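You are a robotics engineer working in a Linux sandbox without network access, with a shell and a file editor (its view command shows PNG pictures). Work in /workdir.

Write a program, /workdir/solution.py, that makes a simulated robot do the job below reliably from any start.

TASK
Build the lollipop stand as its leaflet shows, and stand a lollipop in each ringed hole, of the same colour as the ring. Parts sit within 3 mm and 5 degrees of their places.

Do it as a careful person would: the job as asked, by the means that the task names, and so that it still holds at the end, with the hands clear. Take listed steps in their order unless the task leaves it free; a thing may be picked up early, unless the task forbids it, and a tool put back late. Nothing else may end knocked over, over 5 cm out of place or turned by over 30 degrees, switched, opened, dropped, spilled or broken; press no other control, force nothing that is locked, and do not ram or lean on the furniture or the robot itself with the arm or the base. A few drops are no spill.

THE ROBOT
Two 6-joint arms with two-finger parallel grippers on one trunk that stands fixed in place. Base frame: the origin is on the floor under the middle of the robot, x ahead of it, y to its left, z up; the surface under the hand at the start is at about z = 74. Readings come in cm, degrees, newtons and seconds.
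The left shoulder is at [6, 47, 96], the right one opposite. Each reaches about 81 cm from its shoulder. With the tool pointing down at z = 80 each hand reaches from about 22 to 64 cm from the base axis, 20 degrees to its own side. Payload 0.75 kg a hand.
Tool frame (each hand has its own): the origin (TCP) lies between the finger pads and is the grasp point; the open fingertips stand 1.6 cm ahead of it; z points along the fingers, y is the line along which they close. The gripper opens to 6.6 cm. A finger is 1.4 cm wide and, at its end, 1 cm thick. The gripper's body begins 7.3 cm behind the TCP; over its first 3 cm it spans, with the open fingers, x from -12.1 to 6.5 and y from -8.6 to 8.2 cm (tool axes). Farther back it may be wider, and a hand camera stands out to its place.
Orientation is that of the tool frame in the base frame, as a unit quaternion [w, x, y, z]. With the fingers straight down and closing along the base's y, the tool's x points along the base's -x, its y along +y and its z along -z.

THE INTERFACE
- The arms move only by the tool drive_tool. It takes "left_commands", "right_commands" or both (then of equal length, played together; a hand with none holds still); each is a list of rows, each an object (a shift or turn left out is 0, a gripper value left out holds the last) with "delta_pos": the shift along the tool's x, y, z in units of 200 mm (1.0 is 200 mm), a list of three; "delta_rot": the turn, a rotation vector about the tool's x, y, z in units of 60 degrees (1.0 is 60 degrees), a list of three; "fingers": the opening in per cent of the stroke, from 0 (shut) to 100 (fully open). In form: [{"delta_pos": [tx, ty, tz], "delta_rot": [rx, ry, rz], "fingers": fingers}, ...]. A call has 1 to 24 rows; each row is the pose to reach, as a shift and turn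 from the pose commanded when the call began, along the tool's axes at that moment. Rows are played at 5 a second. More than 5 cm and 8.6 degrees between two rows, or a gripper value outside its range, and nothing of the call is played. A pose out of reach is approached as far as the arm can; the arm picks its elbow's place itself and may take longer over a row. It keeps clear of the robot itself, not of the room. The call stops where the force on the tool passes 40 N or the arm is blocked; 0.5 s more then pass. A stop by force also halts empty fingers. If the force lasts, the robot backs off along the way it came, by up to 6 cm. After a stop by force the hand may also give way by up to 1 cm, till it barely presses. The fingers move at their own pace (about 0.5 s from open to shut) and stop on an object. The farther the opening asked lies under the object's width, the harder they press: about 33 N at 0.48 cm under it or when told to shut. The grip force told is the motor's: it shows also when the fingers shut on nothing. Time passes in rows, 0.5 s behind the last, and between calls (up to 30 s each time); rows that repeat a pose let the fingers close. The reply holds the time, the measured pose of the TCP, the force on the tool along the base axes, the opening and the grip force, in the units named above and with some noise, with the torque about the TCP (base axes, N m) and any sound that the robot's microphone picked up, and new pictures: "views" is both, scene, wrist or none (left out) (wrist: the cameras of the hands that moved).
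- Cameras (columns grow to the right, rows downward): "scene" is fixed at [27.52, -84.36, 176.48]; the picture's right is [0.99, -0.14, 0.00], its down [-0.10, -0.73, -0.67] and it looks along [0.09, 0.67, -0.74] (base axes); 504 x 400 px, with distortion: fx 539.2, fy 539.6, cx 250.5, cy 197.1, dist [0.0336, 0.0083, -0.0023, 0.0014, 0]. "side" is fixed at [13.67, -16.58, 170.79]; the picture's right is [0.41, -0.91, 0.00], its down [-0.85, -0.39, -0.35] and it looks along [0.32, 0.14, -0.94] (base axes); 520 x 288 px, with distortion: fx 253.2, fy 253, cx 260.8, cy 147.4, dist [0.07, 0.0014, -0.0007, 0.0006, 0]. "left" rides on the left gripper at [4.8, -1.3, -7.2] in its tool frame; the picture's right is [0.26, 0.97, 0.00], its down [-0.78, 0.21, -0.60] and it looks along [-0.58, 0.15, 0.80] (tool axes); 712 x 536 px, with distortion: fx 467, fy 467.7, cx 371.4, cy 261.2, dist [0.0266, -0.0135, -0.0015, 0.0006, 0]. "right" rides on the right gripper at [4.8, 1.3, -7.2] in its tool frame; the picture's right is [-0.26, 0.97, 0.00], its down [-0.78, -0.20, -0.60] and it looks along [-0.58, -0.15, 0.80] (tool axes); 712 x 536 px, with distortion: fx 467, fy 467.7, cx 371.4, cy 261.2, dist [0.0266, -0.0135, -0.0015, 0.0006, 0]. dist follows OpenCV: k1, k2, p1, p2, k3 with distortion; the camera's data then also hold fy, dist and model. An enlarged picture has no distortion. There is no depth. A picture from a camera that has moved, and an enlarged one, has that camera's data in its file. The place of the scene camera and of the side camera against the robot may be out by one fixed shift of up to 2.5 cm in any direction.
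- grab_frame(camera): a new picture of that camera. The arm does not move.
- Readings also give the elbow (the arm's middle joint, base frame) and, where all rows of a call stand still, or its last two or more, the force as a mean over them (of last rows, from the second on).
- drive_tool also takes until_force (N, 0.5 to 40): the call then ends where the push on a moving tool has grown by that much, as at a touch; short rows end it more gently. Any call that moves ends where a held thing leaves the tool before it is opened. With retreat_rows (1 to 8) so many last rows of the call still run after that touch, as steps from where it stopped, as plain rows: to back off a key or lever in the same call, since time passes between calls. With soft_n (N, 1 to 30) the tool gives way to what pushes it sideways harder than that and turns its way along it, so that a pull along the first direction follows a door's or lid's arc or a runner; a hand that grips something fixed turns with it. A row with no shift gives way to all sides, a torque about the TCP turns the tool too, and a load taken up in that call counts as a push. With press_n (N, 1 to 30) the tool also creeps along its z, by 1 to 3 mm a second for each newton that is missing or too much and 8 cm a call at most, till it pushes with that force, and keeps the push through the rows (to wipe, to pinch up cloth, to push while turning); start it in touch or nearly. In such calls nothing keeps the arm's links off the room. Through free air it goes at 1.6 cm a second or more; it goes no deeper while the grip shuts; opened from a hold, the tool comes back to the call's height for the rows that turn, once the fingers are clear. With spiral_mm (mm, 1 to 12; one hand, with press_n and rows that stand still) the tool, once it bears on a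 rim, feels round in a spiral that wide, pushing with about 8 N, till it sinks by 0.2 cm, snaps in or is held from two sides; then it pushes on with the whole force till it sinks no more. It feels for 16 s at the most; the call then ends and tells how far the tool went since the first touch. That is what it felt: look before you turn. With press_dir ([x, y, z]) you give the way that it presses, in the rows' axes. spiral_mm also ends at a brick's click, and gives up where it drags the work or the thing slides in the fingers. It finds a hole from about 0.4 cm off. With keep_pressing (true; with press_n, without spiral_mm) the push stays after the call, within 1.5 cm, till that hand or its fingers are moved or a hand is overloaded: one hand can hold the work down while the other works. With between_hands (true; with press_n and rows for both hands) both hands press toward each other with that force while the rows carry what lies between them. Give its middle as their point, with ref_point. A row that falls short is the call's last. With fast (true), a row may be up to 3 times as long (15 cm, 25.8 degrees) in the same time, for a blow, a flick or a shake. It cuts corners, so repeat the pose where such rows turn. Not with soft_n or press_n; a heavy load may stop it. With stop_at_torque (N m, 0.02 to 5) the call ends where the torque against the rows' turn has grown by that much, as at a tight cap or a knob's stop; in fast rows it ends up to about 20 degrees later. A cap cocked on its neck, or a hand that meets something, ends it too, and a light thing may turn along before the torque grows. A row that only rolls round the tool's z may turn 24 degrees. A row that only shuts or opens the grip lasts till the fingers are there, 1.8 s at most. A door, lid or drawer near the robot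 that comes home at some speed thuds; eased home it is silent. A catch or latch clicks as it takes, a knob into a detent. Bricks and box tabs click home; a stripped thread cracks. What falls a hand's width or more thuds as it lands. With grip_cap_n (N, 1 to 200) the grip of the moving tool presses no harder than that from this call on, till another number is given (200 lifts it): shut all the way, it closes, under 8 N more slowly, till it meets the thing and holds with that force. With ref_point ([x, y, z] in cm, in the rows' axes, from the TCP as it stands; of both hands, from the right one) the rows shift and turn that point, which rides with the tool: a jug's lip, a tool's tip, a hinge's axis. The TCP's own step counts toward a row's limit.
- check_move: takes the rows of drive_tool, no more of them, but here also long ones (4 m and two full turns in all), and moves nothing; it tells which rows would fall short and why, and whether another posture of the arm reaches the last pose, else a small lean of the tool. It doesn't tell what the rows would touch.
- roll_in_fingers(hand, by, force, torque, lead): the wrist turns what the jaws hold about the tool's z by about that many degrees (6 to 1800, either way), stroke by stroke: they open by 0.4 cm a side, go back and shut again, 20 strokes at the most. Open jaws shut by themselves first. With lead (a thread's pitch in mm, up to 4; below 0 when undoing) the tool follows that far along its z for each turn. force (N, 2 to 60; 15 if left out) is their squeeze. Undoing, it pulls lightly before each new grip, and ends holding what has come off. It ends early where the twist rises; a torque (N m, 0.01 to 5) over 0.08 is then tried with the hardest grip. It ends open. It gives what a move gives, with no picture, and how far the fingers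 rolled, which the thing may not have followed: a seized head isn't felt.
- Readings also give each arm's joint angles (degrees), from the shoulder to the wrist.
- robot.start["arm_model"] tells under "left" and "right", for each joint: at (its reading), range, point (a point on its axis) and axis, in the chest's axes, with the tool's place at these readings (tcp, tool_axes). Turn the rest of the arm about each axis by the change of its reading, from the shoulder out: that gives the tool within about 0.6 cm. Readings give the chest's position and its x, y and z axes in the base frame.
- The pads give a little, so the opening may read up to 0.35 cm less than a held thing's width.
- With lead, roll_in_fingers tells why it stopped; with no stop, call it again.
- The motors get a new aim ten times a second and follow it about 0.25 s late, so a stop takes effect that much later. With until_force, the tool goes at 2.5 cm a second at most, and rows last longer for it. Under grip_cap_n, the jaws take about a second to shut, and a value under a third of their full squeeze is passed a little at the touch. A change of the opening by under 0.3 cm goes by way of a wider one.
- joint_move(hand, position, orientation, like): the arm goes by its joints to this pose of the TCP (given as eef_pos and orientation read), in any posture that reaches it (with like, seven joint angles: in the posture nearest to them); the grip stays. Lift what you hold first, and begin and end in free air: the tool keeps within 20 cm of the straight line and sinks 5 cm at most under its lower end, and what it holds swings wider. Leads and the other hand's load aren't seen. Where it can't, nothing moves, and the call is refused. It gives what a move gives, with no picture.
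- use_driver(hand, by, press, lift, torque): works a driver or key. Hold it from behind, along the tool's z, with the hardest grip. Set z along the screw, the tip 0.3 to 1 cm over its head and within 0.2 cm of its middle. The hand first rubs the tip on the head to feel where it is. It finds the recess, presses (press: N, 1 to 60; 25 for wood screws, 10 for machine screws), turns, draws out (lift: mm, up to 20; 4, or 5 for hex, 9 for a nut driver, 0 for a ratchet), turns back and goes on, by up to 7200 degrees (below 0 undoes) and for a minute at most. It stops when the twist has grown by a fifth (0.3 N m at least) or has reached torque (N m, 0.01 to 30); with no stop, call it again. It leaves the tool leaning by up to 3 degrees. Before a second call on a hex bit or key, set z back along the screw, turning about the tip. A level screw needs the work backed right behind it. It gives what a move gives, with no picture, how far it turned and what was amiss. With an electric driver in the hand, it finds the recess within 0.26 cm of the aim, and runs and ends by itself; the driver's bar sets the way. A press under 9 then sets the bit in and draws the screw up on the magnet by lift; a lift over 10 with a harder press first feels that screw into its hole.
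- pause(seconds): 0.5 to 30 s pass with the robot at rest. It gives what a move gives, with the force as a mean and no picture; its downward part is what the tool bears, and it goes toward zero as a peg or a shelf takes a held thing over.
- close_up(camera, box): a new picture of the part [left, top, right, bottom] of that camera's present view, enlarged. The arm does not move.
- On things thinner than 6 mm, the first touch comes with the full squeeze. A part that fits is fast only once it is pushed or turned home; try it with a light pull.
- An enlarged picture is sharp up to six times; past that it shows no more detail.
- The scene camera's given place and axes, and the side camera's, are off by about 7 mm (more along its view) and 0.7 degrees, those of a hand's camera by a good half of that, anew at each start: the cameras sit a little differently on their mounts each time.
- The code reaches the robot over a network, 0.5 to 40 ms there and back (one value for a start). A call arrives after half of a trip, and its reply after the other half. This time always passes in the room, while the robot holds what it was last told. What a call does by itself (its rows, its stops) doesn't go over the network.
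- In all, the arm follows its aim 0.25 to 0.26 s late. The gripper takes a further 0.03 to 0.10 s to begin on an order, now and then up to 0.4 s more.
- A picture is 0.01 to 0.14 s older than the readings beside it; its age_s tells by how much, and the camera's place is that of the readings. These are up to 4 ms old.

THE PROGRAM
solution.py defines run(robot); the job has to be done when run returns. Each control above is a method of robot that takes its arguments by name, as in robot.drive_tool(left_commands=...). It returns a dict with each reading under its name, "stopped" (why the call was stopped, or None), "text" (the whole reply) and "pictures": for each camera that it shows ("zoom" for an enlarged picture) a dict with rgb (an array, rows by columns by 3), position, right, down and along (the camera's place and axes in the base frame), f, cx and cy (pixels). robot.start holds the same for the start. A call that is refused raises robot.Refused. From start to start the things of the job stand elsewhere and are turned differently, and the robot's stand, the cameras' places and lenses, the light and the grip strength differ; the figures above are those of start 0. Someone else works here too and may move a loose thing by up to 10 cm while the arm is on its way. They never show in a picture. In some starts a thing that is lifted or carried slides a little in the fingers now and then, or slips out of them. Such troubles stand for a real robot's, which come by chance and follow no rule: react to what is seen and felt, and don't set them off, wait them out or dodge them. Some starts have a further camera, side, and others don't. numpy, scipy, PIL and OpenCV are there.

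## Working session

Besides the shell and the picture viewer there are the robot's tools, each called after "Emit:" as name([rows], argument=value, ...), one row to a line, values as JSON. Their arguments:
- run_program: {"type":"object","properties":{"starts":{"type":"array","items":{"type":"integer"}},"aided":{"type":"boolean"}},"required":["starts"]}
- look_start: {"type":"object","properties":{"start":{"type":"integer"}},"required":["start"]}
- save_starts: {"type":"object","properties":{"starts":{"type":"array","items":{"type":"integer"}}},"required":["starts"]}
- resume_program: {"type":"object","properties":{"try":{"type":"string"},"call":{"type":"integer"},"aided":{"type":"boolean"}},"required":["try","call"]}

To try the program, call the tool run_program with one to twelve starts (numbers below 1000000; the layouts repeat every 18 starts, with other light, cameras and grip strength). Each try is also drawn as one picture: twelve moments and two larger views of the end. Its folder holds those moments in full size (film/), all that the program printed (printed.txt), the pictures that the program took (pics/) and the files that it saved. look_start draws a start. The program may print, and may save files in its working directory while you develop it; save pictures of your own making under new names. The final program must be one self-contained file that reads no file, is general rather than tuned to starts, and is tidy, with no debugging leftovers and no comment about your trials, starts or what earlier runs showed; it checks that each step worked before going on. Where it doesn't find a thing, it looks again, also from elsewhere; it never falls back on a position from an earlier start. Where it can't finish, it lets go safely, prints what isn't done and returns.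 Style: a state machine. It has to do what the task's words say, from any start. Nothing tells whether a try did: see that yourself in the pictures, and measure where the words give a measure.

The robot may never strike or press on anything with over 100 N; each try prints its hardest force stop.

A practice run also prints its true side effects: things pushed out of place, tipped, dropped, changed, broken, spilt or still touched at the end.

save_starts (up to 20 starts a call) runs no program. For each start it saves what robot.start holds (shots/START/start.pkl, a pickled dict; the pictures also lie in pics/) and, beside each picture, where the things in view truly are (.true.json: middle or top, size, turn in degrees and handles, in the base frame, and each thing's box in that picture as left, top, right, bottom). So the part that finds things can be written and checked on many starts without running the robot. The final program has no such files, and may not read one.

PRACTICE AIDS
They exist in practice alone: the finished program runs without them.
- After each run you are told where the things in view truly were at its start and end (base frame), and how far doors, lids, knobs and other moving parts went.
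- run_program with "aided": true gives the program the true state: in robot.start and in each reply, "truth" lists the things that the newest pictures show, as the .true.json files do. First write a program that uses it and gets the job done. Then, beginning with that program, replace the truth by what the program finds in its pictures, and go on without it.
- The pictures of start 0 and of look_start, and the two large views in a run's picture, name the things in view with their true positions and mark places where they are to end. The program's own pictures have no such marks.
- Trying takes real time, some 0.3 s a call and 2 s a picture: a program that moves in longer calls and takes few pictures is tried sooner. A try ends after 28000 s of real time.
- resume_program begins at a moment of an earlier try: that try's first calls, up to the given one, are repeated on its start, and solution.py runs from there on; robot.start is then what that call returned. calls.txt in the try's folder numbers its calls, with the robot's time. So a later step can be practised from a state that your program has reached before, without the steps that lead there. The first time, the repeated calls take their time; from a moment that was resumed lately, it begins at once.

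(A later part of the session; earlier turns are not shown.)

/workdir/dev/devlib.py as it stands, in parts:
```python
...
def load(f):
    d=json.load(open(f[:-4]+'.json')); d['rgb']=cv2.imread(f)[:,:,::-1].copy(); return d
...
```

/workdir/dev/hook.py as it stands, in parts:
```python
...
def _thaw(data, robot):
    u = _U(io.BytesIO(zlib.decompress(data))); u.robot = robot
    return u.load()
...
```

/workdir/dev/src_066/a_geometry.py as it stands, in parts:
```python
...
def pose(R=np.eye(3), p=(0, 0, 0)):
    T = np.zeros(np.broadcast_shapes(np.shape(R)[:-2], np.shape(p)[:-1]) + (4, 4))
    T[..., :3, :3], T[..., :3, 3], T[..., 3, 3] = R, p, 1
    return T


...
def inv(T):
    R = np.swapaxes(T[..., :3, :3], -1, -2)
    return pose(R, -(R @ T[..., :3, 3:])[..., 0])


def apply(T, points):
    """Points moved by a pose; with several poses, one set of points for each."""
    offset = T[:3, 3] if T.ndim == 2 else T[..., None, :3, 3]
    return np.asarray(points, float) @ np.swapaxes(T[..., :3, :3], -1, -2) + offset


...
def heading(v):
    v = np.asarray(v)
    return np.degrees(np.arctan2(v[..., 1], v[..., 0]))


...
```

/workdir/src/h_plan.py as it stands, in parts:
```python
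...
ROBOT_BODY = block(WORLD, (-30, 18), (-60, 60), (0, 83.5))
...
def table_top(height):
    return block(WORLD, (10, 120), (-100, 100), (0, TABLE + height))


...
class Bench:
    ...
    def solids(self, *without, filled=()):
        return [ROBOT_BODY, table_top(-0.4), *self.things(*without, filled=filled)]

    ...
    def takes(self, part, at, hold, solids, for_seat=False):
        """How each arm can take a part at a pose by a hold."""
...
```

View /workdir/runs/072_start333/film/11_1021s.png

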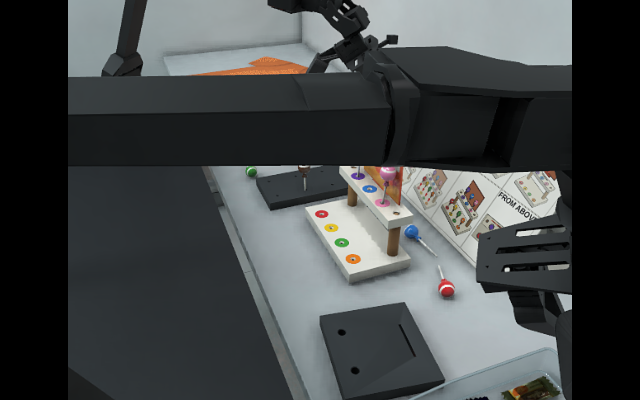

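```bash
cd /workdir; sed -n 1,260p src/e_parts.py; cat dev/t91.py
```

```text
# ---------------------------------------------------------------- the parts

TABLE = 74.0
RING_RADIUS = 1.35
FULL_GAP = 6.6
PAD = 0.65  # how far the middle of the finger pads lies ahead of the tool's origin
SPINS = pose(rz(np.arange(0, 360, 10)))


def rod_edges(name, cue, eye, radius, low, high, count, ends):
    """The silhouette of a rod along z: its two sides and the named ends."""
    axes = rz(heading(eye))
    spread = math.degrees(math.acos(min(radius / max(norm(eye[:2]), 1e-6), 1)))
    edges, count = [], math.ceil(count * min(1.3 * norm(unit(eye)[:2]), 1))
    for side in (-1, 1):
        outward = axes @ rz(side * spread)[:, 0]
        edges.append(line_edge(name, cue, radius * outward + low * UP, radius * outward + high * UP, outward, count))
    for z, sense in ((low, -1), (high, 1)):
        if z in ends:
            span = (spread, 360 - spread) if (eye[2] - z) * sense > 0 else (-spread, spread)
            edges.append(arc_edge(ends[z], cue, z * UP, radius, round(4 + 12 * radius), axes, span))
            edges[-1].outward = edges[-1].outward + sense * UP
    return edges


def passes_rod(eye, points, radius, low, high):
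    """Whether the lines of sight to the points go through a rod along z."""
    rays = points - eye
    limits = np.sort((np.array([low, high]) - eye[2]) / (rays[:, 2:] + 1e-9), 1)
    nearest = -rays[:, :2] @ eye[:2] / (np.sum(rays[:, :2] ** 2, 1) + 1e-9)
    return norm(eye[:2] + rays[:, :2] * np.clip(nearest, *limits.T)[:, None]) < radius


def pitch(direction):
    """How far a direction in the tool frame is turned from the fingers toward the side that the camera looks at."""
    return np.degrees(np.arctan2(-direction[..., 0], direction[..., 2]))


@dataclass
class Hold:
    """A way to hold a part."""
    points: list  # where the pads may take it
    width: float
    opening: float
    cost: float = 0.0
    skew: float = 3.5  # how far the closing line may be from square
    depth: float = PAD  # how far ahead of the tool's origin the point lies
    banks: tuple = (0,)  # how the closing line may slope
    for_seat: bool = True
    across: tuple = (1, 0, 0)  # the closing line on a part with flat faces
    dip: float = 0.0  # how far the fingers then go on, to bear on what lies before them

    @property
    def release(self):
        return self.width + 1.1

    def is_filled(self, gap):
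        return max(self.width - 0.6, 0.08) < gap < self.width + 0.4


# the fingers that nudge a part: shut beside it, shut and bearing on it, or open about a lollipop's head
PUSHING = Hold([], 0.0, 0.0, banks=(0, -12, 12, -24, 24))
DRAGGING, ROLLING = Hold([], 0.0, 0.0, dip=1.6), Hold([], 2.64, 3.0)


class Part:
    """A thing on the table: where it is, how it looks, the room that it takes and how it is held.

    `turns` leave it the same, and `resting` is how it lies on a level. It goes into its seat by `depth`,
    of which it may slide the last `drop` by itself. With `telling` outline points in view, it should be seen.
    """
    blocks, holds, turns, depth, drop, resting, telling = (), (), np.eye(4)[None], 0.0, 0.0, None, 100
    pushes = ((1, 0), (2, 1.5), (5, 2))  # downward and wiggling forces with which it is coaxed home
    ends = ()  # where it may be pushed

    def __init__(self, name):
        self.name, self.pose = name, None

    def skew(self, closing, hold):
        """How far a closing line, given in the part's frame, is from square to its faces."""
        return 90 - np.abs(90 - angle_between(closing, hold.across))

    def grips(self, at, hold):
        """Its poses in the tool frame for all the ways to take it by a hold. Flat faces are taken squarely."""
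        at = at if isinstance(self, Rod) else levelled(at)
        level_axis = at[:3, np.argmin(np.abs(at[2, :2]))]
        azimuth, lean, bank = grid(heading(level_axis) + np.arange(0, 360, 10), np.arange(-72, 73, 4), hold.banks)
        R = np.swapaxes(tool_axes(azimuth, lean, 180) @ rx(bank), 1, 2) @ at[:3, :3]
        R = R[self.skew(R[:, 1], hold) < hold.skew]
        return np.concatenate([pose(R, hold.depth * UP - R @ point) for point in np.array(hold.points)])

    def eased(self):
        """The pose into which the fingers are to push it as they shut, so that it comes away freely."""
        return self.pose

    def settled(self, helds, hold):
        """Its poses in the tool frame once the fingers have shut on it."""
        return shift(z=-0.6 * hold.dip) @ helds

    def nudges(self):
        """The ways to shift it as it lies: a hold, the fingertips' starts, heading and sweep, and its new pose."""
        for end, slant, sweep in itertools.product(self.ends, (0, 25, -25), (3.5, 5.5, 8, 12)):
            end, inward = apply(self.pose, end), -self.pose[:3, :3] @ end
            if abs(unit(inward)[2]) < 0.3:
                way, travel = rz(heading(inward) + slant)[:, 0], sweep - 0.7
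                turn = rz(-slant * travel / (2 * norm(inward)))
                goal = pose(turn, end + travel * way - turn @ end) @ self.pose
                yield PUSHING, (end - 1.8 * way - UP)[None], heading(way), sweep, goal

    def refit(self, views, guess, covariance, hinge):
        """Fits the part near a guess; it may have swung about the z axis of a hinge."""
        swings = range(-18, 19, 6)
        fits = [fit_outline(self.outline, views, guess, covariance, (16, 10, 6, 4, 3), start=start)
                for start in hinge @ pose(rz(swings)) @ inv(hinge) @ guess]
        return fits[np.argmax([fit.matched() - 0.15 * abs(swing) for fit, swing in zip(fits, swings)])]

    def is_located(self, fit):
        """Whether a fit tells its pose well enough to take it."""
        return self.is_seen(fit)

    def is_standing(self):
        return self.pose is not None and self.pose[2, 2] > 0.9

    def solids(self, at=None):
        return [block(self.pose if at is None else at, *sizes) for sizes in self.blocks]

    def spheres(self):
        """Spheres (x, y, z, radius) that stand for the part while it is carried."""
        rows = []
        for *spans, radius in self.blocks:
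            size = max(radius, 0.7)
            inset = size - radius
            steps = [np.linspace(a + inset, b - inset, math.ceil((b - a) / 2.5) + 1) if b - a > 2 * inset
                     else [(a + b) / 2] for a, b in spans]
            rows += [(*point, size) for point in itertools.product(*steps)]
        return np.array(rows)


class Board(Part):
    """A drilled board; its frame lies in the middle of the top, x toward the back, y to the left."""
    size, rings, holes = (), {}, ()

    def __init__(self, name):
        super().__init__(name)
        x, y = self.size[0] / 2, self.size[1] / 2
        self.blocks = (((-x, x), (-y, y), (-self.size[2], 0), 0.0),)
        self.edges = [arc_edge(colour, colour, np.r_[xy, 0], RING_RADIUS, 36) for colour, xy in self.rings.items()]
        self.edges += self.rim(0)

    def rim(self, z):
        x, y, edges = self.size[0] / 2, self.size[1] / 2, []
        for s in (-1, 1):
            edges.append(line_edge('rim', 'light', (s * x, -y, z), (s * x, y, z), (s, 0, 0), 40))
            edges.append(line_edge('rim', 'light', (-x, s * y, z), (x, s * y, z), (0, s, 0), round(4 * x)))
        return edges

    def outline(self, eye):
        return self.edges

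    def landmarks(self):
        return apply(self.pose, np.vstack([edge.points[::12] for edge in self.edges]))

    def is_seen(self, fit):
        return (fit.matched(*self.rings) > 40 and fit.share(*self.rings) > 0.5
                and fit.matched('rim') > 20 and fit.share('rim') > 0.4)


class Base(Board):
    size = (12.0, 22.0, 2.6)
    rings = {'orange': (-3.7, -7.5), 'green': (-3.7, -2.5), 'yellow': (-3.7, 2.5), 'red': (-3.7, 7.5)}
    holes = ((3.5, 8.6), (3.5, -8.6))


class Shelf(Board):
    size = (4.8, 20.4, 1.8)
    rings = {'pink': (-0.8, -5.0), 'blue': (-0.8, 0.0), 'purple': (-0.8, 5.0)}
    holes = ((0.0, 8.6), (0.0, -8.6))
    slot = (1.5, 0.0)
    depth, resting, ends = 1.5, shift(z=1.8), ((0, 10.2, -0.9), (0, -10.2, -0.9))
    holds = [Hold([(0, y, -0.55) for y in (0, -2.5, 2.5, -5, 5)], 4.8, opening, cost)
             for opening, cost in ((6.4, 0), (5.5, 1.5))]
    holds += [Hold([(0, y, -0.9) for y in ys], 4.8, 5.8, cost, depth=1.1, for_seat=False)
              for ys, cost in (((0, -3, 3, -6, 6), 2), ((-7.5, 7.5, -9, 9), 4))]

    def outline(self, eye):
        z = -self.size[2]
        if eye[2] > z / 2:
            return self.edges
        return self.rim(z) + [arc_edge('hole', 'light', np.r_[xy, z], -0.55, 16) for xy in self.holes]

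    def is_seen(self, fit):
        return super().is_seen(fit) or fit.matched('hole') > 10 and fit.share('rim') > 0.5

    def refit(self, views, guess, covariance, hinge):
        """Its underside does not tell one end from the other, so it may prove to be the other way round."""
        fit, turned = (Part.refit(self, views, at, covariance, hinge) for at in (guess, guess @ pose(rz(180))))
        return turned if turned.matched(*self.rings) > fit.matched(*self.rings) + 20 else fit

    def grip_cost(self, held):
        return (norm(held[:, :3, 3] - PAD * UP) / 3.5) ** 2 + (pitch(-held[:, :3, 2]) / 50) ** 2


class Rod(Part):
    """A part that is round about its z axis."""
    turns, telling = SPINS, 50

    def skew(self, closing, hold):
        return np.abs(90 - angle_between(closing, UP))


class Post(Rod):
    """A rod with a pin at each end; its frame lies in its middle, z along it."""
    radius, half, pin_radius, pin = 1.0, 3.5, 0.5, 1.5
    blocks = (((0, 0), (0, 0), (-2.8, 2.8), 1.05), ((0, 0), (0, 0), (-4.6, 4.6), 0.5))
    depth, resting, turns = 1.5, pose(ry(90), UP), np.concatenate([SPINS, SPINS @ pose(rx(180))])
    ends = ((0, 0, 5), (0, 0, -5))
    holds = [Hold([(0, 0, 2.0), (0, 0, -2.0)], 2.0, opening, cost) for opening, cost in ((3.7, 0), (2.7, 1.5))]
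    holds += [Hold([(0, 0, z) for z in (0, 2.5, -2.5)], 2.0, 3.0, 2.5, depth=1.15, banks=(0, -12, 12), for_seat=False),
              Hold([(0, 0, 4.4), (0, 0, -4.4)], 1.0, 1.9, 4, depth=1.2, banks=(0, -12, 12, -24, 24), for_seat=False)]

    def grip_cost(self, held):
        return ((pitch(held[:, :3, 3] - PAD * UP) - 20) / 70) ** 2

    def outline(self, eye):
        end = self.half + self.pin - 0.05
        body = rod_edges('body', 'wood', eye, self.radius, -self.half, self.half, 24,
                         {-self.half: 'shoulder', self.half: 'shoulder'})
        pins = rod_edges('pin', 'wood', eye, self.pin_radius, self.half, end, 6, {end: 'pin'})
        pins += rod_edges('pin', 'wood', eye, self.pin_radius, -end, -self.half, 6, {-end: 'pin'})
        return ([edge.without(passes_rod(eye, edge.points, self.pin_radius + 0.1, -end, end)) for edge in body]
                + [edge.without(passes_rod(eye, edge.points, self.radius + 0.1, -self.half, self.half))
                   for edge in pins])

    def is_seen(self, fit):
        return fit.matched() > 20 and fit.share() > 0.45


class Sign(Part):
    """A printed panel with a tab below; its frame lies in the middle of the panel's lower edge, x toward the back."""
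    half_width, height, half_tab, tab, half_thickness = 7.0, 10.6, 3.0, 1.7, 0.15
    blocks = (((0, 0), (-6.9, 6.9), (0.1, 10.5), 0.15), ((0, 0), (-2.9, 2.9), (-1.6, 0), 0.15))
    depth, drop, pushes = 1.45, 0.2, ((0, 0), (1, 1), (3, 1.5))
    holds = [Hold([(0, y, 8.6) for y in (0, -2.5, 2.5, -5, 5)], 0.3, 4.5),
             Hold([(0, 0, -1.1)], 6.0, FULL_GAP, depth=2.2, for_seat=False, across=(0, 1, 0), dip=1.2)]
    straddle = Hold([(0, y, 10.0) for y in (0, -2.5, 2.5)], 0.3, 5.0)
    pivot = shift(z=depth / 2 - tab)  # about which it rocks in a slot

    def eased(self):
        """Lifted as it leans, its tab would jam in the slot."""
        return levelled(self.pose @ self.pivot) @ inv(self.pivot) if self.is_standing() else self.pose

    def nudges(self):
        """It may be dragged by a point that lies on the table."""
        starts = apply(self.pose, np.stack(grid([0], (-4.5, 0, 4.5), (2, 8.5)), -1))
        starts = starts[starts[:, 2] < TABLE + 1.3]
        for azimuth, sweep in itertools.product(range(0, 360, 30), (6, 13)) if len(starts) else ():
            yield DRAGGING, starts, azimuth, sweep, pose(p=sweep * rz(azimuth)[:, 0]) @ self.pose

from devlib import *
import builtins
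os.chdir('/tmp'); exec(compile(open('/workdir/dev/hook.py').read(),'hook','exec'))
P=builtins.print
for run in sys.argv[1:]:
    try: S=pickle.load(open(f'/workdir/runs/{run}/states.pkl','rb'))
    except Exception: continue
    for k,name,data in S:
        if name!='grasp': continue
        job,_=_thaw(data,None); m,b=job.move,job.bench
        tool=m.part.pose @ inv(m.held)
        for p in b.lollipops:
            if p is not m.part and b.is_at_hand(p):
                r=[clearance(apply(tool,h[:,:3]),h[:,3],p.solids()) for h in (hand_spheres(m.hold.opening),hand_spheres(m.hold.width))]
                if r[1]<0.8:
                    P(run,'L%d'%(int(run.split('start')[1])%18),k,m.part.name,'h%d'%m.part.holds.index(m.hold),'near',p.name,'open %.2f shut %.2f edge %.1f'%(*r,apply(inv(b.table.frame),p.pose[:3,3])[0]))
```

```bash
cd /workdir; cat src/f_arm.py src/c_solids.py
```

```text
# ---------------------------------------------------------------- an arm

APPROACH, LIFT = 5.0, 4.0
FREE_PACE, CARRYING_PACE = (4.2, 7.5), (2.0, 6.0)  # the tool's shift and turn in a row
NO_LOAD = np.zeros((0, 4))
# joint travel that surely gets a joint through its friction, and how far a moving joint trails its command
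JOINT_SLACK = np.array([0.8, 1.4, 1.2, 1.0, 0.9, 1.0])
JOINT_TRAIL = np.array([0.22, 0.5, 0.5, 0.25, 0.35, 0.45])
# how far each joint gives way, in degrees for a newton metre, and the weights it bears at elbow, wrist and tool
JOINT_GIVE = np.array([1.0, 0.25, 0.25, 1.0, 1.2, 2.0])
WEIGHTS = np.array([6.6, 5.1, 1.7])
# how far the joints' zeros, the arm's mounting and the camera's mounting may be out
ERROR_SPREAD = np.r_[[3.0] * 6, 0.4, 0.4, 0.01, [0.4] * 3, [0.4] * 3, [0.4] * 3]


class Setback(Exception):
    """A step did not work."""


class Arm:
    """One arm with its gripper and camera. Joint angles are as read; poses are the calibrated, true ones."""

    def __init__(self, robot, name):
        start = robot.start
        self.robot, self.name, self.other = robot, name, None
        self.side = 1 if name == 'left' else -1
        self.geometry = start['arm_model'][name], np.array(start['chest position'])
        self.nominal = Chain(*self.geometry)
        self.take(start)
        self.command, self.in_step = self.read, False
        self.told_camera = inv(self.nominal.tool(self.read)) @ told_pose(self.picture)
        self.calibrate(np.zeros(len(ERROR_SPREAD)))
        self.gains = white_balance(self.picture['rgb'])
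        self.lens = View(self.picture, np.eye(4), self.gains, self.camera, FULL_GAP)
        self.trail, self.lead, self.sense = np.zeros((2, 6)), np.zeros(6), np.ones(6)
        self.load = NO_LOAD

    def calibrate(self, errors):
        self.errors = errors
        self.chain = Chain(*self.geometry, errors[:12])
        self.camera = from_twist(errors[12:]) @ self.told_camera

    def take(self, reply):
        w, x, y, z = reply[self.name + '_orientation']
        told = pose(Rotation.from_quat([x, y, z, w]).as_matrix(), reply[self.name + '_eef_pos'])
        self.read = self.nominal.joints(told)
        self.gap, self.posture = reply[self.name + '_finger_gap'], reply[self.name + '_joint angles']
        self.force = np.array(reply[self.name + '_wrist_force'])
        self.picture = reply['pictures'].get(self.name) if reply.get('pictures') else None

    @property
    def tool(self):
        return self.chain.tool(self.read)

    def view(self):
        if self.picture is None:
            self.picture = self.robot.grab_frame(camera=self.name)['pictures'][self.name]
        view = View(self.picture, self.tool @ self.camera, self.gains, self.camera, self.gap)
        view.arm, view.joints, self.picture = self.name, self.read, None
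        return view

    # -- what it can reach

    def strain(self, q):
        """How awkward a posture is: 0 at ease, infinite beyond what the arm does well."""
        room = np.minimum(q - self.chain.low, self.chain.high - q).min(-1)
        elbow, wrist = q[..., 2] - self.chain.bend, q[..., 4]
        margins = np.stack([(room - 2) / 18, (elbow - 20) / 35, (wrist - 12) / 20, (108 - wrist) / 15], -1)
        strain = np.sum(np.maximum(1 - margins, 0) ** 2, -1)
        return np.where(np.all(margins > 0, -1), strain, np.inf)

    def spheres(self, q, gap=None, load=None):
        """Centres and radii of spheres that fill the arm and what it holds."""
        elbow, wrist, T = self.chain.links(q)
        hand = np.vstack([hand_spheres(self.gap if gap is None else gap), self.load if load is None else load])
        links = [wrist + t * (elbow - wrist) for t in (0.15, 0.3, 0.45, 0.6, 0.8, 1.0)]
        links += [elbow + t * (self.chain.shoulder - elbow) for t in (0.2, 0.4, 0.6)]
        centres = np.concatenate([apply(T, hand[:, :3]), np.stack(links, -2)], -2)
        return centres, np.r_[hand[:, 3], [4.5] * len(links)]

    def solid(self, q=None):
        """The arm as an obstacle to the other one."""
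        return Cloud(*self.spheres(self.read if q is None else q))

    def rate(self, poses, solids, gap=None, load=None):
        """Joint angles, strain and clearance for tool poses."""
        q = self.chain.joints(poses)
        strain = self.strain(q)
        room = np.full(strain.shape, -np.inf)
        within = np.isfinite(strain)
        if within.any():
            room[within] = clearance(*self.spheres(q[within], gap, load), solids)
        return q, strain, room

    def access(self, poses, solids, gap, least=0.1):
        """The cost of using tool poses, coming along the fingers and going straight up; infinite where it can't."""
        costs = np.zeros(poses.shape[:-2])
        for weight, back, up in ((1, 0, 0), (0.3, APPROACH, 0), (0.3, 0, LIFT), (0.1, APPROACH / 2, 0)):
            left = np.isfinite(costs)
            _, strain, room = self.rate(shift(z=up) @ poses[left] @ shift(z=-back), solids, gap, NO_LOAD)
            costs[left] += weight * np.where(room > least, strain + 2 * np.clip(1 - room, 0, 1) ** 2, np.inf)
        return costs

    def cheapest(self, poses, costs, solids, gap):
        """The least sum of the given cost and that of access, and the index of the pose that has it."""
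        bounds = (costs + self.strain(self.chain.joints(poses))).ravel()
        order, best = np.argsort(bounds), (np.inf, 0)
        for first in range(0, min(len(order), 6000), 150):
            batch = order[first:first + 150]
            if not bounds[batch[0]] < best[0]:
                break
            sums = costs.ravel()[batch] + self.access(poses.reshape(-1, 4, 4)[batch], solids, gap)
            best = min(best, (sums.min(), batch[np.argmin(sums)]))
        return best[0], np.unravel_index(best[1], costs.shape)

    # -- moving

    def order_for(self, q):
        """The tool pose to command so that the joints, sagging under the arm's weight, come to rest at q."""
        elbow, wrist, T = self.nominal.links(q[..., None, :] + 0.01 * np.eye(7, 6))
        energy = np.stack([elbow[..., 2], wrist[..., 2], T[..., 2, 3]], -1) @ WEIGHTS / 100
        return self.nominal.tool(q + JOINT_GIVE * (energy[..., :6] - energy[..., 6:]) / math.radians(0.01))

    def divide(self, path, pace=FREE_PACE):
        """The joint path after its first point, cut into pieces short enough for a row."""
        pieces, (step, turn) = [], pace
        for a, b in zip(path, path[1:]):
            count = 1
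            while True:
                T = self.nominal.tool(np.linspace(a, b, count + 1))
                twists = to_twist(inv(T[:-1]) @ T[1:])
                excess = max(norm(twists[:, :3]).max() / turn, norm(twists[:, 3:]).max() / step,
                             np.abs(b - a).max() / count / 12)
                if excess <= 1:
                    break
                count = math.ceil(count * excess)
            pieces.extend(np.linspace(a, b, count + 1)[1:])
        return np.array(pieces)

    def play(self, path, gap=None, look=False):
        """Commands the joints along a path; a stop on the way is a setback."""
        steps = self.divide([self.command, *path])
        for first in range(0, len(steps), 24):
            part = steps[first:first + 24]
            twists = to_twist(inv(self.order_for(self.command)) @ self.order_for(part))
            rows = [{'delta_pos': (x[3:] / 20).tolist(), 'delta_rot': (x[:3] / 60).tolist()} for x in twists]
            if gap is not None:
                rows[0]['fingers'] = float(np.clip(100 * gap / FULL_GAP, 0, 100))
            views = 'wrist' if look and first + 24 >= len(steps) else 'none'
            reply = self.call(self.robot.drive_tool, **{self.name + '_commands': rows}, views=views)
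            stopped = reply['stopped'] or (np.abs(part[-1] - self.read).max() > 12 and 'it fell short')
            self.command = part[-1]
            if stopped or 'out of reach' in reply['text']:
                self.command, self.in_step = self.read, False
            if stopped:
                raise Setback(f'the {self.name} arm stopped ({stopped})')

    def call(self, control, **arguments):
        try:
            reply = control(**arguments)
        except self.robot.Refused as refusal:
            raise Setback(f'a move of the {self.name} arm was refused ({refusal})') from None
        self.take(reply)
        self.other.take(reply)
        return reply

    def set_gap(self, gap):
        self.play([self.command] * 2, gap)

    def get_in_step(self):
        """At first and after a stop the commanded pose is uncertain; a joint move sets it anew."""
        T = self.order_for(self.read)
        x, y, z, w = Rotation.from_matrix(T[:3, :3]).as_quat()
        self.command = self.read
        self.call(self.robot.joint_move, hand=self.name, position=T[:3, 3].tolist(), orientation=[w, x, y, z],
                  like=list(self.posture))
        self.in_step = True

    def route(self, goal, solids, gap):
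        """A joint path to the goal that keeps clear of the solids, lifting the hand on the way where needed."""
        def tightness(path):
            """By how much a path lacks the room that is wished for; infinite if it would touch something."""
            q = np.vstack([path[0], self.divide(path, CARRYING_PACE)])
            centres, radii = self.spheres(q, gap)
            room = clearance(centres, radii, solids)
            way = np.r_[0, np.cumsum(norm(np.diff(centres[:, 0], axis=0)))]
            wished = np.minimum(np.minimum(room[0] + 0.15 * way, room[-1] + 0.15 * (way[-1] - way)) - 0.4, 2.5)
            within = np.all((q[1:] > self.chain.low + 1) & (q[1:] < self.chain.high - 1)) and q[1:, 4].min() > 8
            return np.max(wished - room) if within and np.all(room > np.minimum(wished, 0.3)) else np.inf

        def lifted(q, height):
            raised = self.chain.joints(shift(z=height) @ self.chain.tool(q))
            near = np.isfinite(self.strain(raised)) and np.abs(raised - q).max() < 60
            return raised if near else q + height * np.array([0, -1.3, 0.4, 0, 0, 0])

        def paths():
            yield [goal]
            for a, b in sorted(itertools.product((0, 4, 9, 16, 25), repeat=2), key=sum)[1:]:
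                yield [lifted(self.command, a), lifted(goal, b), goal]
            for _ in range(150):
                a, b = lifted(self.command, chance.uniform(0, 20)), lifted(goal, chance.uniform(0, 20))
                yield [a, (a + b) / 2 + chance.normal([0, -20, 10, 0, 0, 0], [15, 12, 15, 20, 10, 30]), b, goal]

        chance, tried = np.random.default_rng(0), []
        for path in paths():
            tried.append((tightness([self.command, *path]), path))
            if tried[-1][0] <= 0:
                break
        lack, path = min(tried, key=lambda entry: entry[0])
        if not np.isfinite(lack):
            raise Setback(f'the {self.name} arm has no clear way')
        return path

    def travel(self, goal, solids, gap=None, look=False):
        """Goes to a posture through free air, gently if it carries something, and eases off at the end."""
        pace = CARRYING_PACE if len(self.load) else FREE_PACE
        steps = self.divide([self.command, *self.route(goal, solids, max(self.gap, gap or 0))], pace)
        last = steps[-1] - (steps[-2] if len(steps) > 1 else self.command)
        self.play([*steps[:-1], *(steps[-1] - last * share for share in (0.35, 0.1, 0))], gap, look)
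        if not self.in_step:
            self.get_in_step()
            self.play([goal] * 2, look=look)

    def joints(self, T):
        q = self.chain.joints(T)
        if not np.all((q > self.chain.low + 1) & (q < self.chain.high - 1)) or q[..., 4].min() < 6:
            raise Setback(f'a pose is out of the reach of the {self.name} arm')
        return q

    def slide(self, T, look=False):
        """Moves the tool along a straight line; the joints' friction is allowed for, but nothing is corrected."""
        count = max(2, math.ceil(norm(T[:3, 3] - self.tool[:3, 3])))
        q = self.joints(np.array([blend(self.tool, T, t) for t in np.linspace(0, 1, count + 1)]))
        if np.abs(np.diff(q, axis=0)).max() > 40:
            raise Setback(f'the wrist of the {self.name} arm would flip')
        lead = JOINT_TRAIL * np.clip((q[-1] - q[0]) / 0.5, -1, 1)
        self.play([*(q[1:] + lead), q[-1] + lead], look=look)

    def arrive(self, T, back, learn=0.7, look=False):
        """Comes onto a pose from a little way back with every joint in motion, and learns how they trail.

        Returns whether it is in free air there; if not, it stops pressing on what it touches.
        """
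        goal = self.joints(T)
        way = self.joints(pose(p=back) @ T) - goal
        self.sense = np.where(np.abs(way) > 0.2, np.sign(way), self.sense)
        side = (self.sense > 0).astype(int), np.arange(6)
        self.lead = self.trail[side] - self.sense * JOINT_TRAIL
        shares = np.array([(1, 1), (1, 1), (1, 1), (0.9, 0.5), (0.6, 0.2), (0.3, 0.07), (0.1, 0.02), (0, 0)])
        self.play(goal + self.lead + shares @ [way, self.sense * JOINT_SLACK], look=look)
        is_free, miss = norm(self.force) < 12, norm(self.tool[:3, 3] - T[:3, 3])
        if not is_free:
            self.play([self.read] * 2, look=look)
        if miss > 1.2:
            raise Setback(f'something holds up the {self.name} hand')
        step = learn * is_free * np.clip(goal - self.read, -0.7, 0.7)
        self.trail[side] = np.clip(self.trail[side] + step, -1.5, 1.5)
        return is_free

    def glide(self, T):
        """Goes on slowly from an arrival to a pose nearby."""
        way = self.joints(T) - self.read
        trail = np.where(way > 0, self.trail[0], self.trail[1]) + JOINT_TRAIL * np.sign(way)
        lead = self.lead + np.minimum(np.abs(way) / 0.3, 1) * (trail - self.lead)
        self.play(self.read + lead + way * np.linspace(0, 1, 10)[:, None])

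    def bear(self, T, forces, point):
        """Goes on from an arrival to a pose, and there bears on a point with one force after another."""
        goal = self.joints(T)
        moved = apply(self.chain.tool(goal + 0.01 * np.eye(6)) @ inv(T), [point])[:, 0] - point
        torques = np.asarray(forces, float) @ moved.T / math.radians(0.01) / 100
        self.play(goal + self.lead + JOINT_GIVE * torques)

    def pictures(self, poses, points):
        """For each tool pose and point, whether it is in the picture beside the open fingers."""
        return self.lens.sample(self.lens.pixels(apply(inv(poses @ self.camera), points)))[1]

    def share_shown(self, poses, points, solids):
        """For each tool pose, the share of the points that its picture would show past the solids."""
        return np.mean(is_in_sight((poses @ self.camera)[:, :3, 3], points, solids) & self.pictures(poses, points), 1)

    def viewpoints(self, target, distance, leans, rolls=(0, 180)):
        """Tool poses from which the camera looks at the target."""
        ahead = heading(target - self.chain.shoulder)
        R = tool_axes(*grid(ahead + np.arange(-75, 76, 15), leans, rolls))
        sight = self.camera[:3, :3] @ unit([0, -0.12, 1])
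        return pose(R, target - R @ (self.camera[:3, 3] + distance * sight))


# ---------------------------------------------------------------- keeping clear

@dataclass
class Solid:
    """A box with rounded edges: all points within `radius` of the box of these half sizes."""
    frame: np.ndarray
    half: tuple
    radius: float = 0.0

    def distance(self, points):
        return norm(np.maximum(np.abs(apply(inv(self.frame), points)) - self.half, 0)) - self.radius


@dataclass
class Cloud:
    """A solid made of spheres."""
    centres: np.ndarray
    radii: np.ndarray

    def distance(self, points):
        return np.min(cdist(points, self.centres) - self.radii, 1)


class Relief:
    """The marked half-centimetre cells of a level grid, raised to a height."""

    def __init__(self, frame, mask, height):
        self.frame, self.height = frame, height
        self.gaps = np.clip(cv2.distanceTransform(np.uint8(~mask), cv2.DIST_L2, 5) / 2 - 0.25, 0, 50)

    def distance(self, points):
        x, y, z = np.moveaxis(apply(inv(self.frame), points), -1, 0)
        row, column = (np.clip(np.rint(2 * v), 0, n - 1).astype(int) for v, n in zip((y, x), self.gaps.shape))
        return np.hypot(self.gaps[row, column], np.maximum(z - self.height, 0))


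def block(frame, xs, ys, zs, radius=0.0):
    low, high = np.array([xs, ys, zs], float).T
    return Solid(frame @ pose(p=(low + high) / 2), (high - low) / 2, radius)


def clearance(centres, radii, solids):
    """The least gap between sets of spheres (..., n, 3) and the solids."""
    points = centres.reshape(-1, 3)
    gaps = np.full(len(points), 50.0)
    for first, solid in itertools.product(range(0, len(points), 8000), solids):
        batch = slice(first, first + 8000)
        gaps[batch] = np.minimum(gaps[batch], solid.distance(points[batch]))
    return np.min(gaps.reshape(centres.shape[:-1]) - radii, -1)


def is_in_sight(eyes, points, solids):
    """For each eye and point, whether the line of sight is free of the solids."""
    ways = unit(eyes[:, None] - points)[:, :, None]
    distances = np.geomspace(0.7, 18, 16)
    return clearance(points[:, None] + ways * distances[:, None], 0.08 * distances, solids) > 0


def hand_spheres(gap):
    """Spheres (x, y, z, radius) that fill a gripper in its tool frame."""
    finger = ((1.1, 0.25, 0.5), (0.3, 0.6, 0.55), (-0.7, 0.8, 0.7), (-1.9, 1.05, 0.9), (-3.3, 1.35, 1.15),
              (-5.0, 1.75, 1.35), (-6.6, 1.75, 1.35))
    pairs = list(itertools.product((-1, 1), repeat=2))
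    spheres = [(sx * x, sy * (gap / 2 + r), z, r) for z, x, r in finger for sx, sy in pairs]
    spheres += [(sx * 1.5, sy * y, -8.8, 2.7) for y in (1.2, 3.6, 5.4, 7.0) for sx, sy in pairs]
    spheres += [(x, y, z, 2.9) for x, z in ((-10.3, -10.6), (-8.0, -11.5), (-5.5, -12.0)) for y in (-1.3, 1.3)]
    spheres += [(x, y, z, 1.6) for x, z in ((5.8, -8.2), (4.2, -9.0)) for y in (-1.4, 1.4)]
    spheres += [(-1.2, 0, -13, 4.6), (0, 0, -17, 4), (0, 0, -21, 4)]
    return np.array(spheres)
```

```bash
cd /workdir; sed -n 260,400p src/e_parts.py; cat dev/devlib.py | head -40; grep -n "leaflet" src/*.py | head -20
```

```text
    def grip_cost(self, held):
        return ((pitch(-held[:, :3, 2]) - 20) / 70) ** 2 + (apply(inv(held), [PAD * UP])[:, 0, 1] / 4) ** 2

    def outline(self, eye):
        w, h, t, d = self.half_width, self.height, self.half_tab, -self.tab
        lines = [('top', (-w, h), (w, h), (0, 1), 40), ('tab', (-t, d), (t, d), (0, -1), 18)]
        for s in (-1, 1):
            lines += [('side', (s * w, 0), (s * w, h), (s, 0), 30), ('foot', (s * t, 0), (s * w, 0), (0, -1), 12),
                      ('tab', (s * t, d), (s * t, 0), (s, 0), 5)]
        edges = []
        for name, a, b, outward, count in lines:
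            facing = (eye[1:] - a) @ outward > 0
            x = self.half_thickness * np.sign(eye[0]) * (-1 if facing else 1)
            edges.append(line_edge(name, 'print', (x, *a), (x, *b), (x, *outward), count))
        return edges

    def is_seen(self, fit):
        return fit.matched() > 40 and fit.share('top', 'side', 'foot') > 0.4


class Lollipop(Rod):
    """Its frame lies in the middle of the head, z pointing away from the stick."""
    radius, stick_radius, neck, length = 1.36, 0.19, 2.6, 7.5
    blocks = (((0, 0), (0, 0), (0, 0), 1.35), ((0, 0), (0, 0), (-7.3, -2), 0.25))
    depth, drop, resting, pushes = 1.45, 0.3, pose(ry(-81.2), 1.35 * UP), ((0, 0), (0, 1))
    holds = [Hold([(0, 0, 0)], 2.64, 4.3, 0, 42), Hold([(0, 0, 0)], 2.64, 3.3, 1.5, 42),
             Hold([(0, 0, 0)], 2.64, 3.3, 2.5, 50, 0.9, (0, -12, 12), False),
             Hold([(0, 0, z) for z in (-3.3, -4.4, -5.5)], 0.38, 1.4, 2.5, 4, 1.1, (0, -8, 8, -16, 16), False),
             Hold([(0, 0, z) for z in (-3.8, -5.2)], 0.38, 2.6, 4, 46, 1.1, (0, -10, 10), False)]

    def __init__(self, colour):
        super().__init__(colour + ' lollipop')
        self.colour = colour

    def grip_cost(self, held):
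        """The hand's own camera has to see the tip, between the fingers and past the head."""
        angle, skew = pitch(-held[:, :3, 2]), np.abs(held[:, 1, 2])
        is_tip_shown = (angle > 58) & (angle < 100) & (skew < 0.2)
        return np.where(is_tip_shown, ((angle - 74) / 16) ** 2 + (skew / 0.15) ** 2, np.inf)

    def settled(self, helds, hold):
        """Pads that shut on the stick turn it square."""
        if hold.width > 1:
            return helds
        along = unit(helds[..., :3, 2] * [1, 0, 1])
        across = np.broadcast_to((0, 1, 0), along.shape)
        point = inv(helds)[..., 2, :] @ (0, 0, hold.depth, 1)
        R = np.stack([np.cross(across, along), across, along], -1)
        return pose(R, hold.depth * UP - along * point[..., None])

    def rolled(self, way):
        """Its pose after its head is pushed along the table; the tip trails."""
        stick = -self.length * self.pose[:3, 2]
        return pose(rz(heading(stick - way) - heading(stick)) @ self.pose[:3, :3], self.pose[:3, 3] + way)

    def nudges(self):
        for azimuth, sweep in itertools.product(range(0, 360, 15), (1.5, 2.3, 3.5)):
            yield ROLLING, self.pose[None, :3, 3], azimuth, sweep, self.rolled((sweep - 0.5) * rz(azimuth)[:, 0])

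    def sink(self, solids):
        """Lets the stick of a lying lollipop come down until it meets the table or one of the solids."""
        head, stick = self.pose[:3, 3], -self.pose[:3, 2]
        for angle in np.arange(angle_between(stick, -UP), 45, -0.5):
            lower = pose(rz(heading(stick)) @ ry(-angle), head)
            points = apply(lower, np.outer(np.linspace(-2, -self.length, 20), UP))
            if points[-1, 2] < TABLE + self.stick_radius or clearance(points, 0, solids) <= 0:
                break
            self.pose = lower

    def head_outline(self, eye):
        share = min(self.radius ** 2 / (eye @ eye), 0.9)
        return [arc_edge('head', self.colour, eye * share, self.radius * math.sqrt(1 - share), 48,
                         turn_onto(UP, unit(eye)))]

    def outline(self, eye):
        head = self.head_outline(eye)[0]
        stick = rod_edges('stick', 'plain', eye, self.stick_radius, -self.length, -self.neck - 0.2, 20,
                          {-self.length: 'tip'})
        return [head.without(head.points[:, 2] < -0.8 * self.radius),
                *(edge.without(self.is_covered(eye, edge.points)) for edge in stick)]

    def is_covered(self, eye, points):
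        """Whether the head or the wrapper's neck lies on the lines of sight to the points."""
        behind_head = norm(np.cross(unit(points - eye), eye)) < self.radius + 0.05
        return behind_head | passes_rod(eye, points, 0.5, -self.neck, -1)

    def stick_evidence(self, views, head, directions, margin):
        """How well the pictures show a coloured neck, and a stick, that go from the head in each direction."""
        steps = np.r_[1.8, 2.2, np.linspace(3.0, 7.0, 9), [self.length] * 3]
        beyond = np.r_[np.zeros(12), margin, 2 * margin]
        weights = np.array([[1, 1] + [0] * 12, [0, 0] + [1] * 9 + [2, -2, -1]]).T
        total, count = np.array([0.5, 0]), np.array([1, 3])
        for view in views:
            eye = view.at[:3, 3]
            points = head + directions[:, None] * steps[:, None]
            across = unit(np.cross(directions, head - eye))[:, None]
            points += np.cross(unit(points - eye), across) * beyond[:, None]
            (middle, seen), *sides = (view.colours_at(points + k * margin * across) for k in (0, -1, 1))
            evidence = np.clip(np.minimum(*(stands_out(middle, side, 'plain') for side, _ in sides)), 0, 1)
            evidence[:, :2] = likeness(*hue_saturation(middle[:, :2]), self.colour)
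            seen &= norm(np.cross(unit(points - eye), head - eye)) > self.radius + 0.1
            total = total + (evidence * seen) @ weights
            count = count + seen @ np.maximum(weights, 0)
        return (total / count).T

    def refit(self, views, guess, covariance, hinge):
        """Fits the head, then the stick. On the table the stick keeps its slope, which one view does not tell."""
        asides = np.stack(grid((0, -1.3, 1.3), (0, -1.3, 1.3), [0]), -1) @ views[0].at[:3, :3].T
        fits = (fit_outline(self.head_outline, views, guess, covariance, (28, 16, 9, 5, 3), start=start)
                for start in pose(p=asides) @ guess)
        fit = max(fits, key=Fit.matched)
        if self.is_standing():
            return fit
        head, stick, play = fit.pose[:3, 3], -guess[:3, 2], 8 if self.pose is None else 0
        across = unit(np.cross(hinge[:3, 2], stick))
        swing, sway = grid(np.arange(-36, 36.1, 0.75), np.arange(-play, play + 0.1, 0.5))
        directions = (rz(swing) @ ry(sway))[..., 0] @ np.array([stick, across, np.cross(stick, across)])
        scores = self.stick_evidence(views, head, directions, 0.33)[1] - (swing / 120) ** 2 - (sway / 25) ** 2
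        guess = pose(turn_onto(stick, directions[np.argmax(scores)]) @ guess[:3, :3], head)
        covariance = doubt((0.1 + play / 4, 0.1 + play / 4, 2), 0.04, pose(guess[:3, :3].T @ hinge[:3, :3]))
        whole = fit_outline(self.outline, views, guess, covariance, (5, 4, 3))
        return whole if self.is_located(whole) else fit

    def is_seen(self, fit, least_share=0.45):
        return fit.matched('head') > 12 and max(fit.share('head'), fit.share('stick')) > least_share

    def is_located(self, fit):
        return self.is_seen(fit) and (self.is_standing() or fit.matched('stick') >= 12)
import json, pickle, glob, os, sys, time
for _f in sorted(glob.glob('/workdir/src/*.py')):
    exec(compile(open(_f).read(), _f, 'exec'))
from mont import mont
np.set_printoptions(precision=2,suppress=True,linewidth=200)
def load(f):
    d=json.load(open(f[:-4]+'.json')); d['rgb']=cv2.imread(f)[:,:,::-1].copy(); return d
def rpose(r,h):
    w,x,y,z=r[h+'_orientation']
    return pose(Rotation.from_quat([x,y,z,w]).as_matrix(),r[h+'_eef_pos'])
def bgr(v): return np.clip(v.rgb,0,255).astype(np.uint8)[:,:,::-1].copy()
def ortho(v,T,x0,x1,y0,y1,s,z=0):
    xs=np.arange(x1,x0,-1/s); ys=np.arange(y1,y0,-1/s)
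    Y,X=np.meshgrid(ys,xs)
    uv=v.project(apply(T,np.stack([X,Y,np.full_like(X,z)],-1))).astype(np.float32)
    return cv2.remap(bgr(v),uv[...,0],uv[...,1],cv2.INTER_CUBIC)
def draw(v,outline,T,im=None,reach=2,scale=1):
    im=cv2.resize(bgr(v),None,fx=scale,fy=scale,interpolation=cv2.INTER_CUBIC) if im is None else im
    L=inv(v.at)@T
    for e in [e for e in outline(inv(L)[:3,3]) if len(e.points)]:
        px,n,seen,found=seek_edge(v,L,e,reach); uv=v.pixels(apply(L,e.points))
        for p,o,s,f in zip(uv,px,seen,found):
            c=(0,255,0) if f and np.linalg.norm(p-o)<1.2 else (0,0,255) if s else (255,0,0)
            if np.abs(p).max()<3000: cv2.circle(im,tuple(np.round(((p+.5)*scale-.5)*8).astype(int)),8,c,-1,cv2.LINE_AA,3)
    return im
def last_run(): return sorted(glob.glob('/workdir/runs/*'))[-1]
def shot(s): return pickle.load(open(f'/workdir/shots/{s}/start.pkl','rb'))
def truth(s):
    T={}
    for f in glob.glob(f'/workdir/shots/{s}/pics/*.true.json'):
        for t in json.load(open(f))['things']: T[(t['name'],tuple(t['centre']))]=t
    return list(T.values())
def run_views(run):
    run=f'/workdir/runs/{run}'; out=[]
    files={c:sorted(glob.glob(f'{run}/pics/*_{c}.png'),key=lambda f:int(os.path.basename(f).split('_')[0])) for c in ('left','right','scene','side')}
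    for d in pickle.load(open(run+'/views.pkl','rb')):
        d['file']=files[d['id'][0]][d['id'][1]]; out.append(d)
    return out
def open_view(d):
    v=View(load(d['file']),d['at'],d['gains'],d['mount'],d['gap']); v.arm,v.joints,v.file,v.call=d['arm'],d['joints'],d['file'],d['call']; return v
src/a_geometry.py:4:table. Posts, shelf, sign and lollipops go in one by one in the leaflet's order. Each is looked at before it is
src/g_finding.py:60:        self.holders, self.leaflet = self.find_holders(), self.find_leaflet()
src/g_finding.py:143:        return [*self.holders, *trays, bulky, self.leaflet], marked
src/g_finding.py:145:    def find_leaflet(self):
src/g_finding.py:146:        """The leaning leaflet, found by the foot and sides of its creamy paper; else a wall across the back."""
src/h_plan.py:131:            return clearance(point[None], 0, [*self.things(), self.table.leaflet]) > 0.3
src/h_plan.py:405:        """The next move in the leaflet's order."""
```

```bash
cd /workdir; sed -n 120,175p src/g_finding.py; cat > dev/t92.py <<'E'
from devlib import *
import builtins
os.chdir('/tmp'); exec(compile(open('/workdir/dev/hook.py').read(),'hook','exec'))
P=builtins.print
S=pickle.load(open('/workdir/runs/072_start333/states.pkl','rb'))
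k,name,data=[s for s in S if s[1]=='choose' and s[0]==284][0]
job,_=_thaw(data,None); b=job.bench
p=[l for l in b.lollipops if l.colour=='blue'][0]
P('base',b.base.pose[:3,3],heading(b.base.pose[:3,0]))
L=inv(b.base.pose)
P('blue head',apply(L,p.pose[:3,3]),'stick',L[:3,:3]@-p.pose[:3,2])
lf=b.table.leaflet; P('leaflet',lf)
for s in b.clutter:
    if hasattr(s,'half'): P(apply(L,s.frame[:3,3]), s.half, s.radius, s.frame[:3,:3].round(2).tolist())
for sub,name in ((b.solids(p),'all'),([s for s in b.solids(p) if s is not lf],'no leaflet'),([ROBOT_BODY,table_top(-0.4),*b.clutter],'no stand'),([s for s in b.solids(p) if not any(np.allclose(getattr(s,'frame',0),t.frame) for t in b.sign.solids())],'no sign')):
    P(name,[(t.arm.name,p.holds.index(t.hold),len(t.costs),round(t.costs.min(),1)) for h in p.holds for t in b.takes(p,p.pose,h,sub)])
E
cd dev; python3 t92.py
```

```text
                holders.append(Solid(self.place(cell, angle, size[2] / 2), np.array(size) / 2 + [0.1, 0.1, 0]))
                darkness[holders[-1].distance(self.points) < 1] = 0
        return holders

    def align_holder(self, sign):
        """The standing sign hides the back of its holder, but tells where that is all the better."""
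        frame = self.holders[1].frame
        x, y, _ = apply(inv(sign), frame[:3, 3])
        if math.hypot(abs(x) - SLOT_IN_HOLDER, y) < 3.5:
            x, y, _ = apply(sign, (math.copysign(SLOT_IN_HOLDER, x), 0, 0))
            self.holders[1].frame = pose(rz(heading(sign[:3, 1])), (x, y, frame[2, 3]))

    def is_over_holder(self, point):
        return any(holder.distance(np.r_[point[:2], TABLE + 1][None])[0] <= 0 for holder in self.holders)

    def clutter(self, known):
        """Solids for what else is on the table, and a flat one for all that is not bare table."""
        apart, off_holders = (clearance(self.points[..., None, :], 0, solids) > 3 for solids in (known, self.holders))
        bulky = Relief(self.frame, smoothed(smoothed((self.unseen | self.coloured) & apart, 1, 4), 9, 6), 4.5)
        sweets = smoothed((self.level < 0.4) & apart & off_holders, 6, 6)
        trays = [block(self.place((x, y), 0), (-2.5, depth / 2 + 2.5), (-1.5, width / 2 + 1.5), (0, 5.3))
                 for x, y, depth, width, _ in cv2.connectedComponentsWithStats(np.uint8(sweets))[2][1:] if x > 0]
        marked = Relief(self.frame, (self.unseen | smoothed((self.level < 0.7) | self.coloured, 5, 1)) & apart, 0)
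        return [*self.holders, *trays, bulky, self.leaflet], marked

    def find_leaflet(self):
        """The leaning leaflet, found by the foot and sides of its creamy paper; else a wall across the back."""
        picture, _ = self.picture(0.2)
        warmth = np.float32((picture[..., 0] - picture[..., 2]) / picture.mean(-1))
        sideways, backward = (np.clip((np.roll(warmth, -2, k) - np.roll(warmth, 2, k)) / 0.04, -1, 1) for k in (0, 1))
        cells, first = round(LEAFLET_WIDTH), round(0.6 * warmth.shape[1])
        side = np.roll(cv2.blur(sideways, (12, 3)), -8, 1)
        scores = cv2.blur(backward, (3, 2 * cells)) + 0.15 * (np.roll(side, cells, 0) - np.roll(side, -cells, 0))
        _, best, _, (column, row) = cv2.minMaxLoc(scores[:, first:-14])
        if best < 0.5:
            return block(self.place((first + 8, 0), 0), (0, 60), (-50, 150), (0, 27))
        foot, half = self.place((first + column - 1, row), 0), LEAFLET_WIDTH / 2 + 0.5
        return block(foot @ pose(ry(LEAFLET_LEAN)), (0, 30), (-half, half), (0, 31))


def disc(diameter):
    return cv2.getStructuringElement(cv2.MORPH_ELLIPSE, (round(2 * diameter) | 1,) * 2)


def smoothed(mask, hole, speck):
    """A table mask without the holes and the specks of up to these widths."""
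    closed = cv2.morphologyEx(np.uint8(mask), cv2.MORPH_CLOSE, disc(hole))
    return cv2.morphologyEx(closed, cv2.MORPH_OPEN, disc(speck)) > 0


def has_holder_risen(before, after, centre):
    """Whether a holder covers more of the table around a point in the later view."""
    x, y = np.meshgrid(*[np.arange(-15, 15, 0.5)] * 2)
    points = np.stack([centre[0] + x, centre[1] + y, np.full(x.shape, TABLE + HOLDERS[0][2])], -1)
    (old, was_seen), (new, is_seen) = before.colours_at(points), after.colours_at(points)
    return smoothed(was_seen & is_seen & (new.max(-1) < 0.7 * old.min(-1)), 0, 1).sum() > 60
base [42.37  1.96 76.69] 0.48047162785939684
blue head [10.96 -2.67 -1.33] stick [ 0.18 -0.97 -0.16]
leaflet Solid(frame=array([[ 0.91, -0.01,  0.42, 79.02],
       [ 0.01,  1.  ,  0.  ,  1.77],
       [-0.42, -0.  ,  0.91, 81.71],
       [ 0.  ,  0.  ,  0.  ,  1.  ]]), half=array([15. , 21.5, 15.5]), radius=0.0)
[ 0.   21.5  -1.69] [12.1  5.7  1. ] 0.0 [[1.0, -0.01, 0.0], [0.01, 1.0, 0.0], [-0.0, -0.0, 1.0]]
[ -8.   -26.    -1.69] [7.6 7.1 1. ] 0.0 [[0.12, -0.99, 0.0], [0.99, 0.12, 0.0], [-0.0, 0.0, 1.0]]
[ -1.75 -44.75  -0.04] [13.75  8.75  2.65] 0.0 [[1.0, -0.01, 0.0], [0.01, 1.0, 0.0], [-0.0, -0.0, 1.0]]
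[36.65 -0.5   5.02] [15.  21.5 15.5] 0.0 [[0.91, -0.01, 0.42], [0.01, 1.0, 0.0], [-0.42, -0.0, 0.91]]
all []
no leaflet [('right', 3, 7, np.float64(5.5)), ('right', 4, 7, np.float64(7.3))]
no stand [('right', 0, 37, np.float64(1.2)), ('left', 0, 51, np.float64(1.3)), ('right', 1, 35, np.float64(3.4)), ('left', 1, 51, np.float64(3.5)), ('right', 2, 145, np.float64(4.3)), ('left', 2, 199, np.float64(4.5)), ('right', 3, 38, np.float64(4.1)), ('right', 4, 134, np.float64(5.3)), ('left', 4, 2, np.float64(8.0))]
no sign []
```

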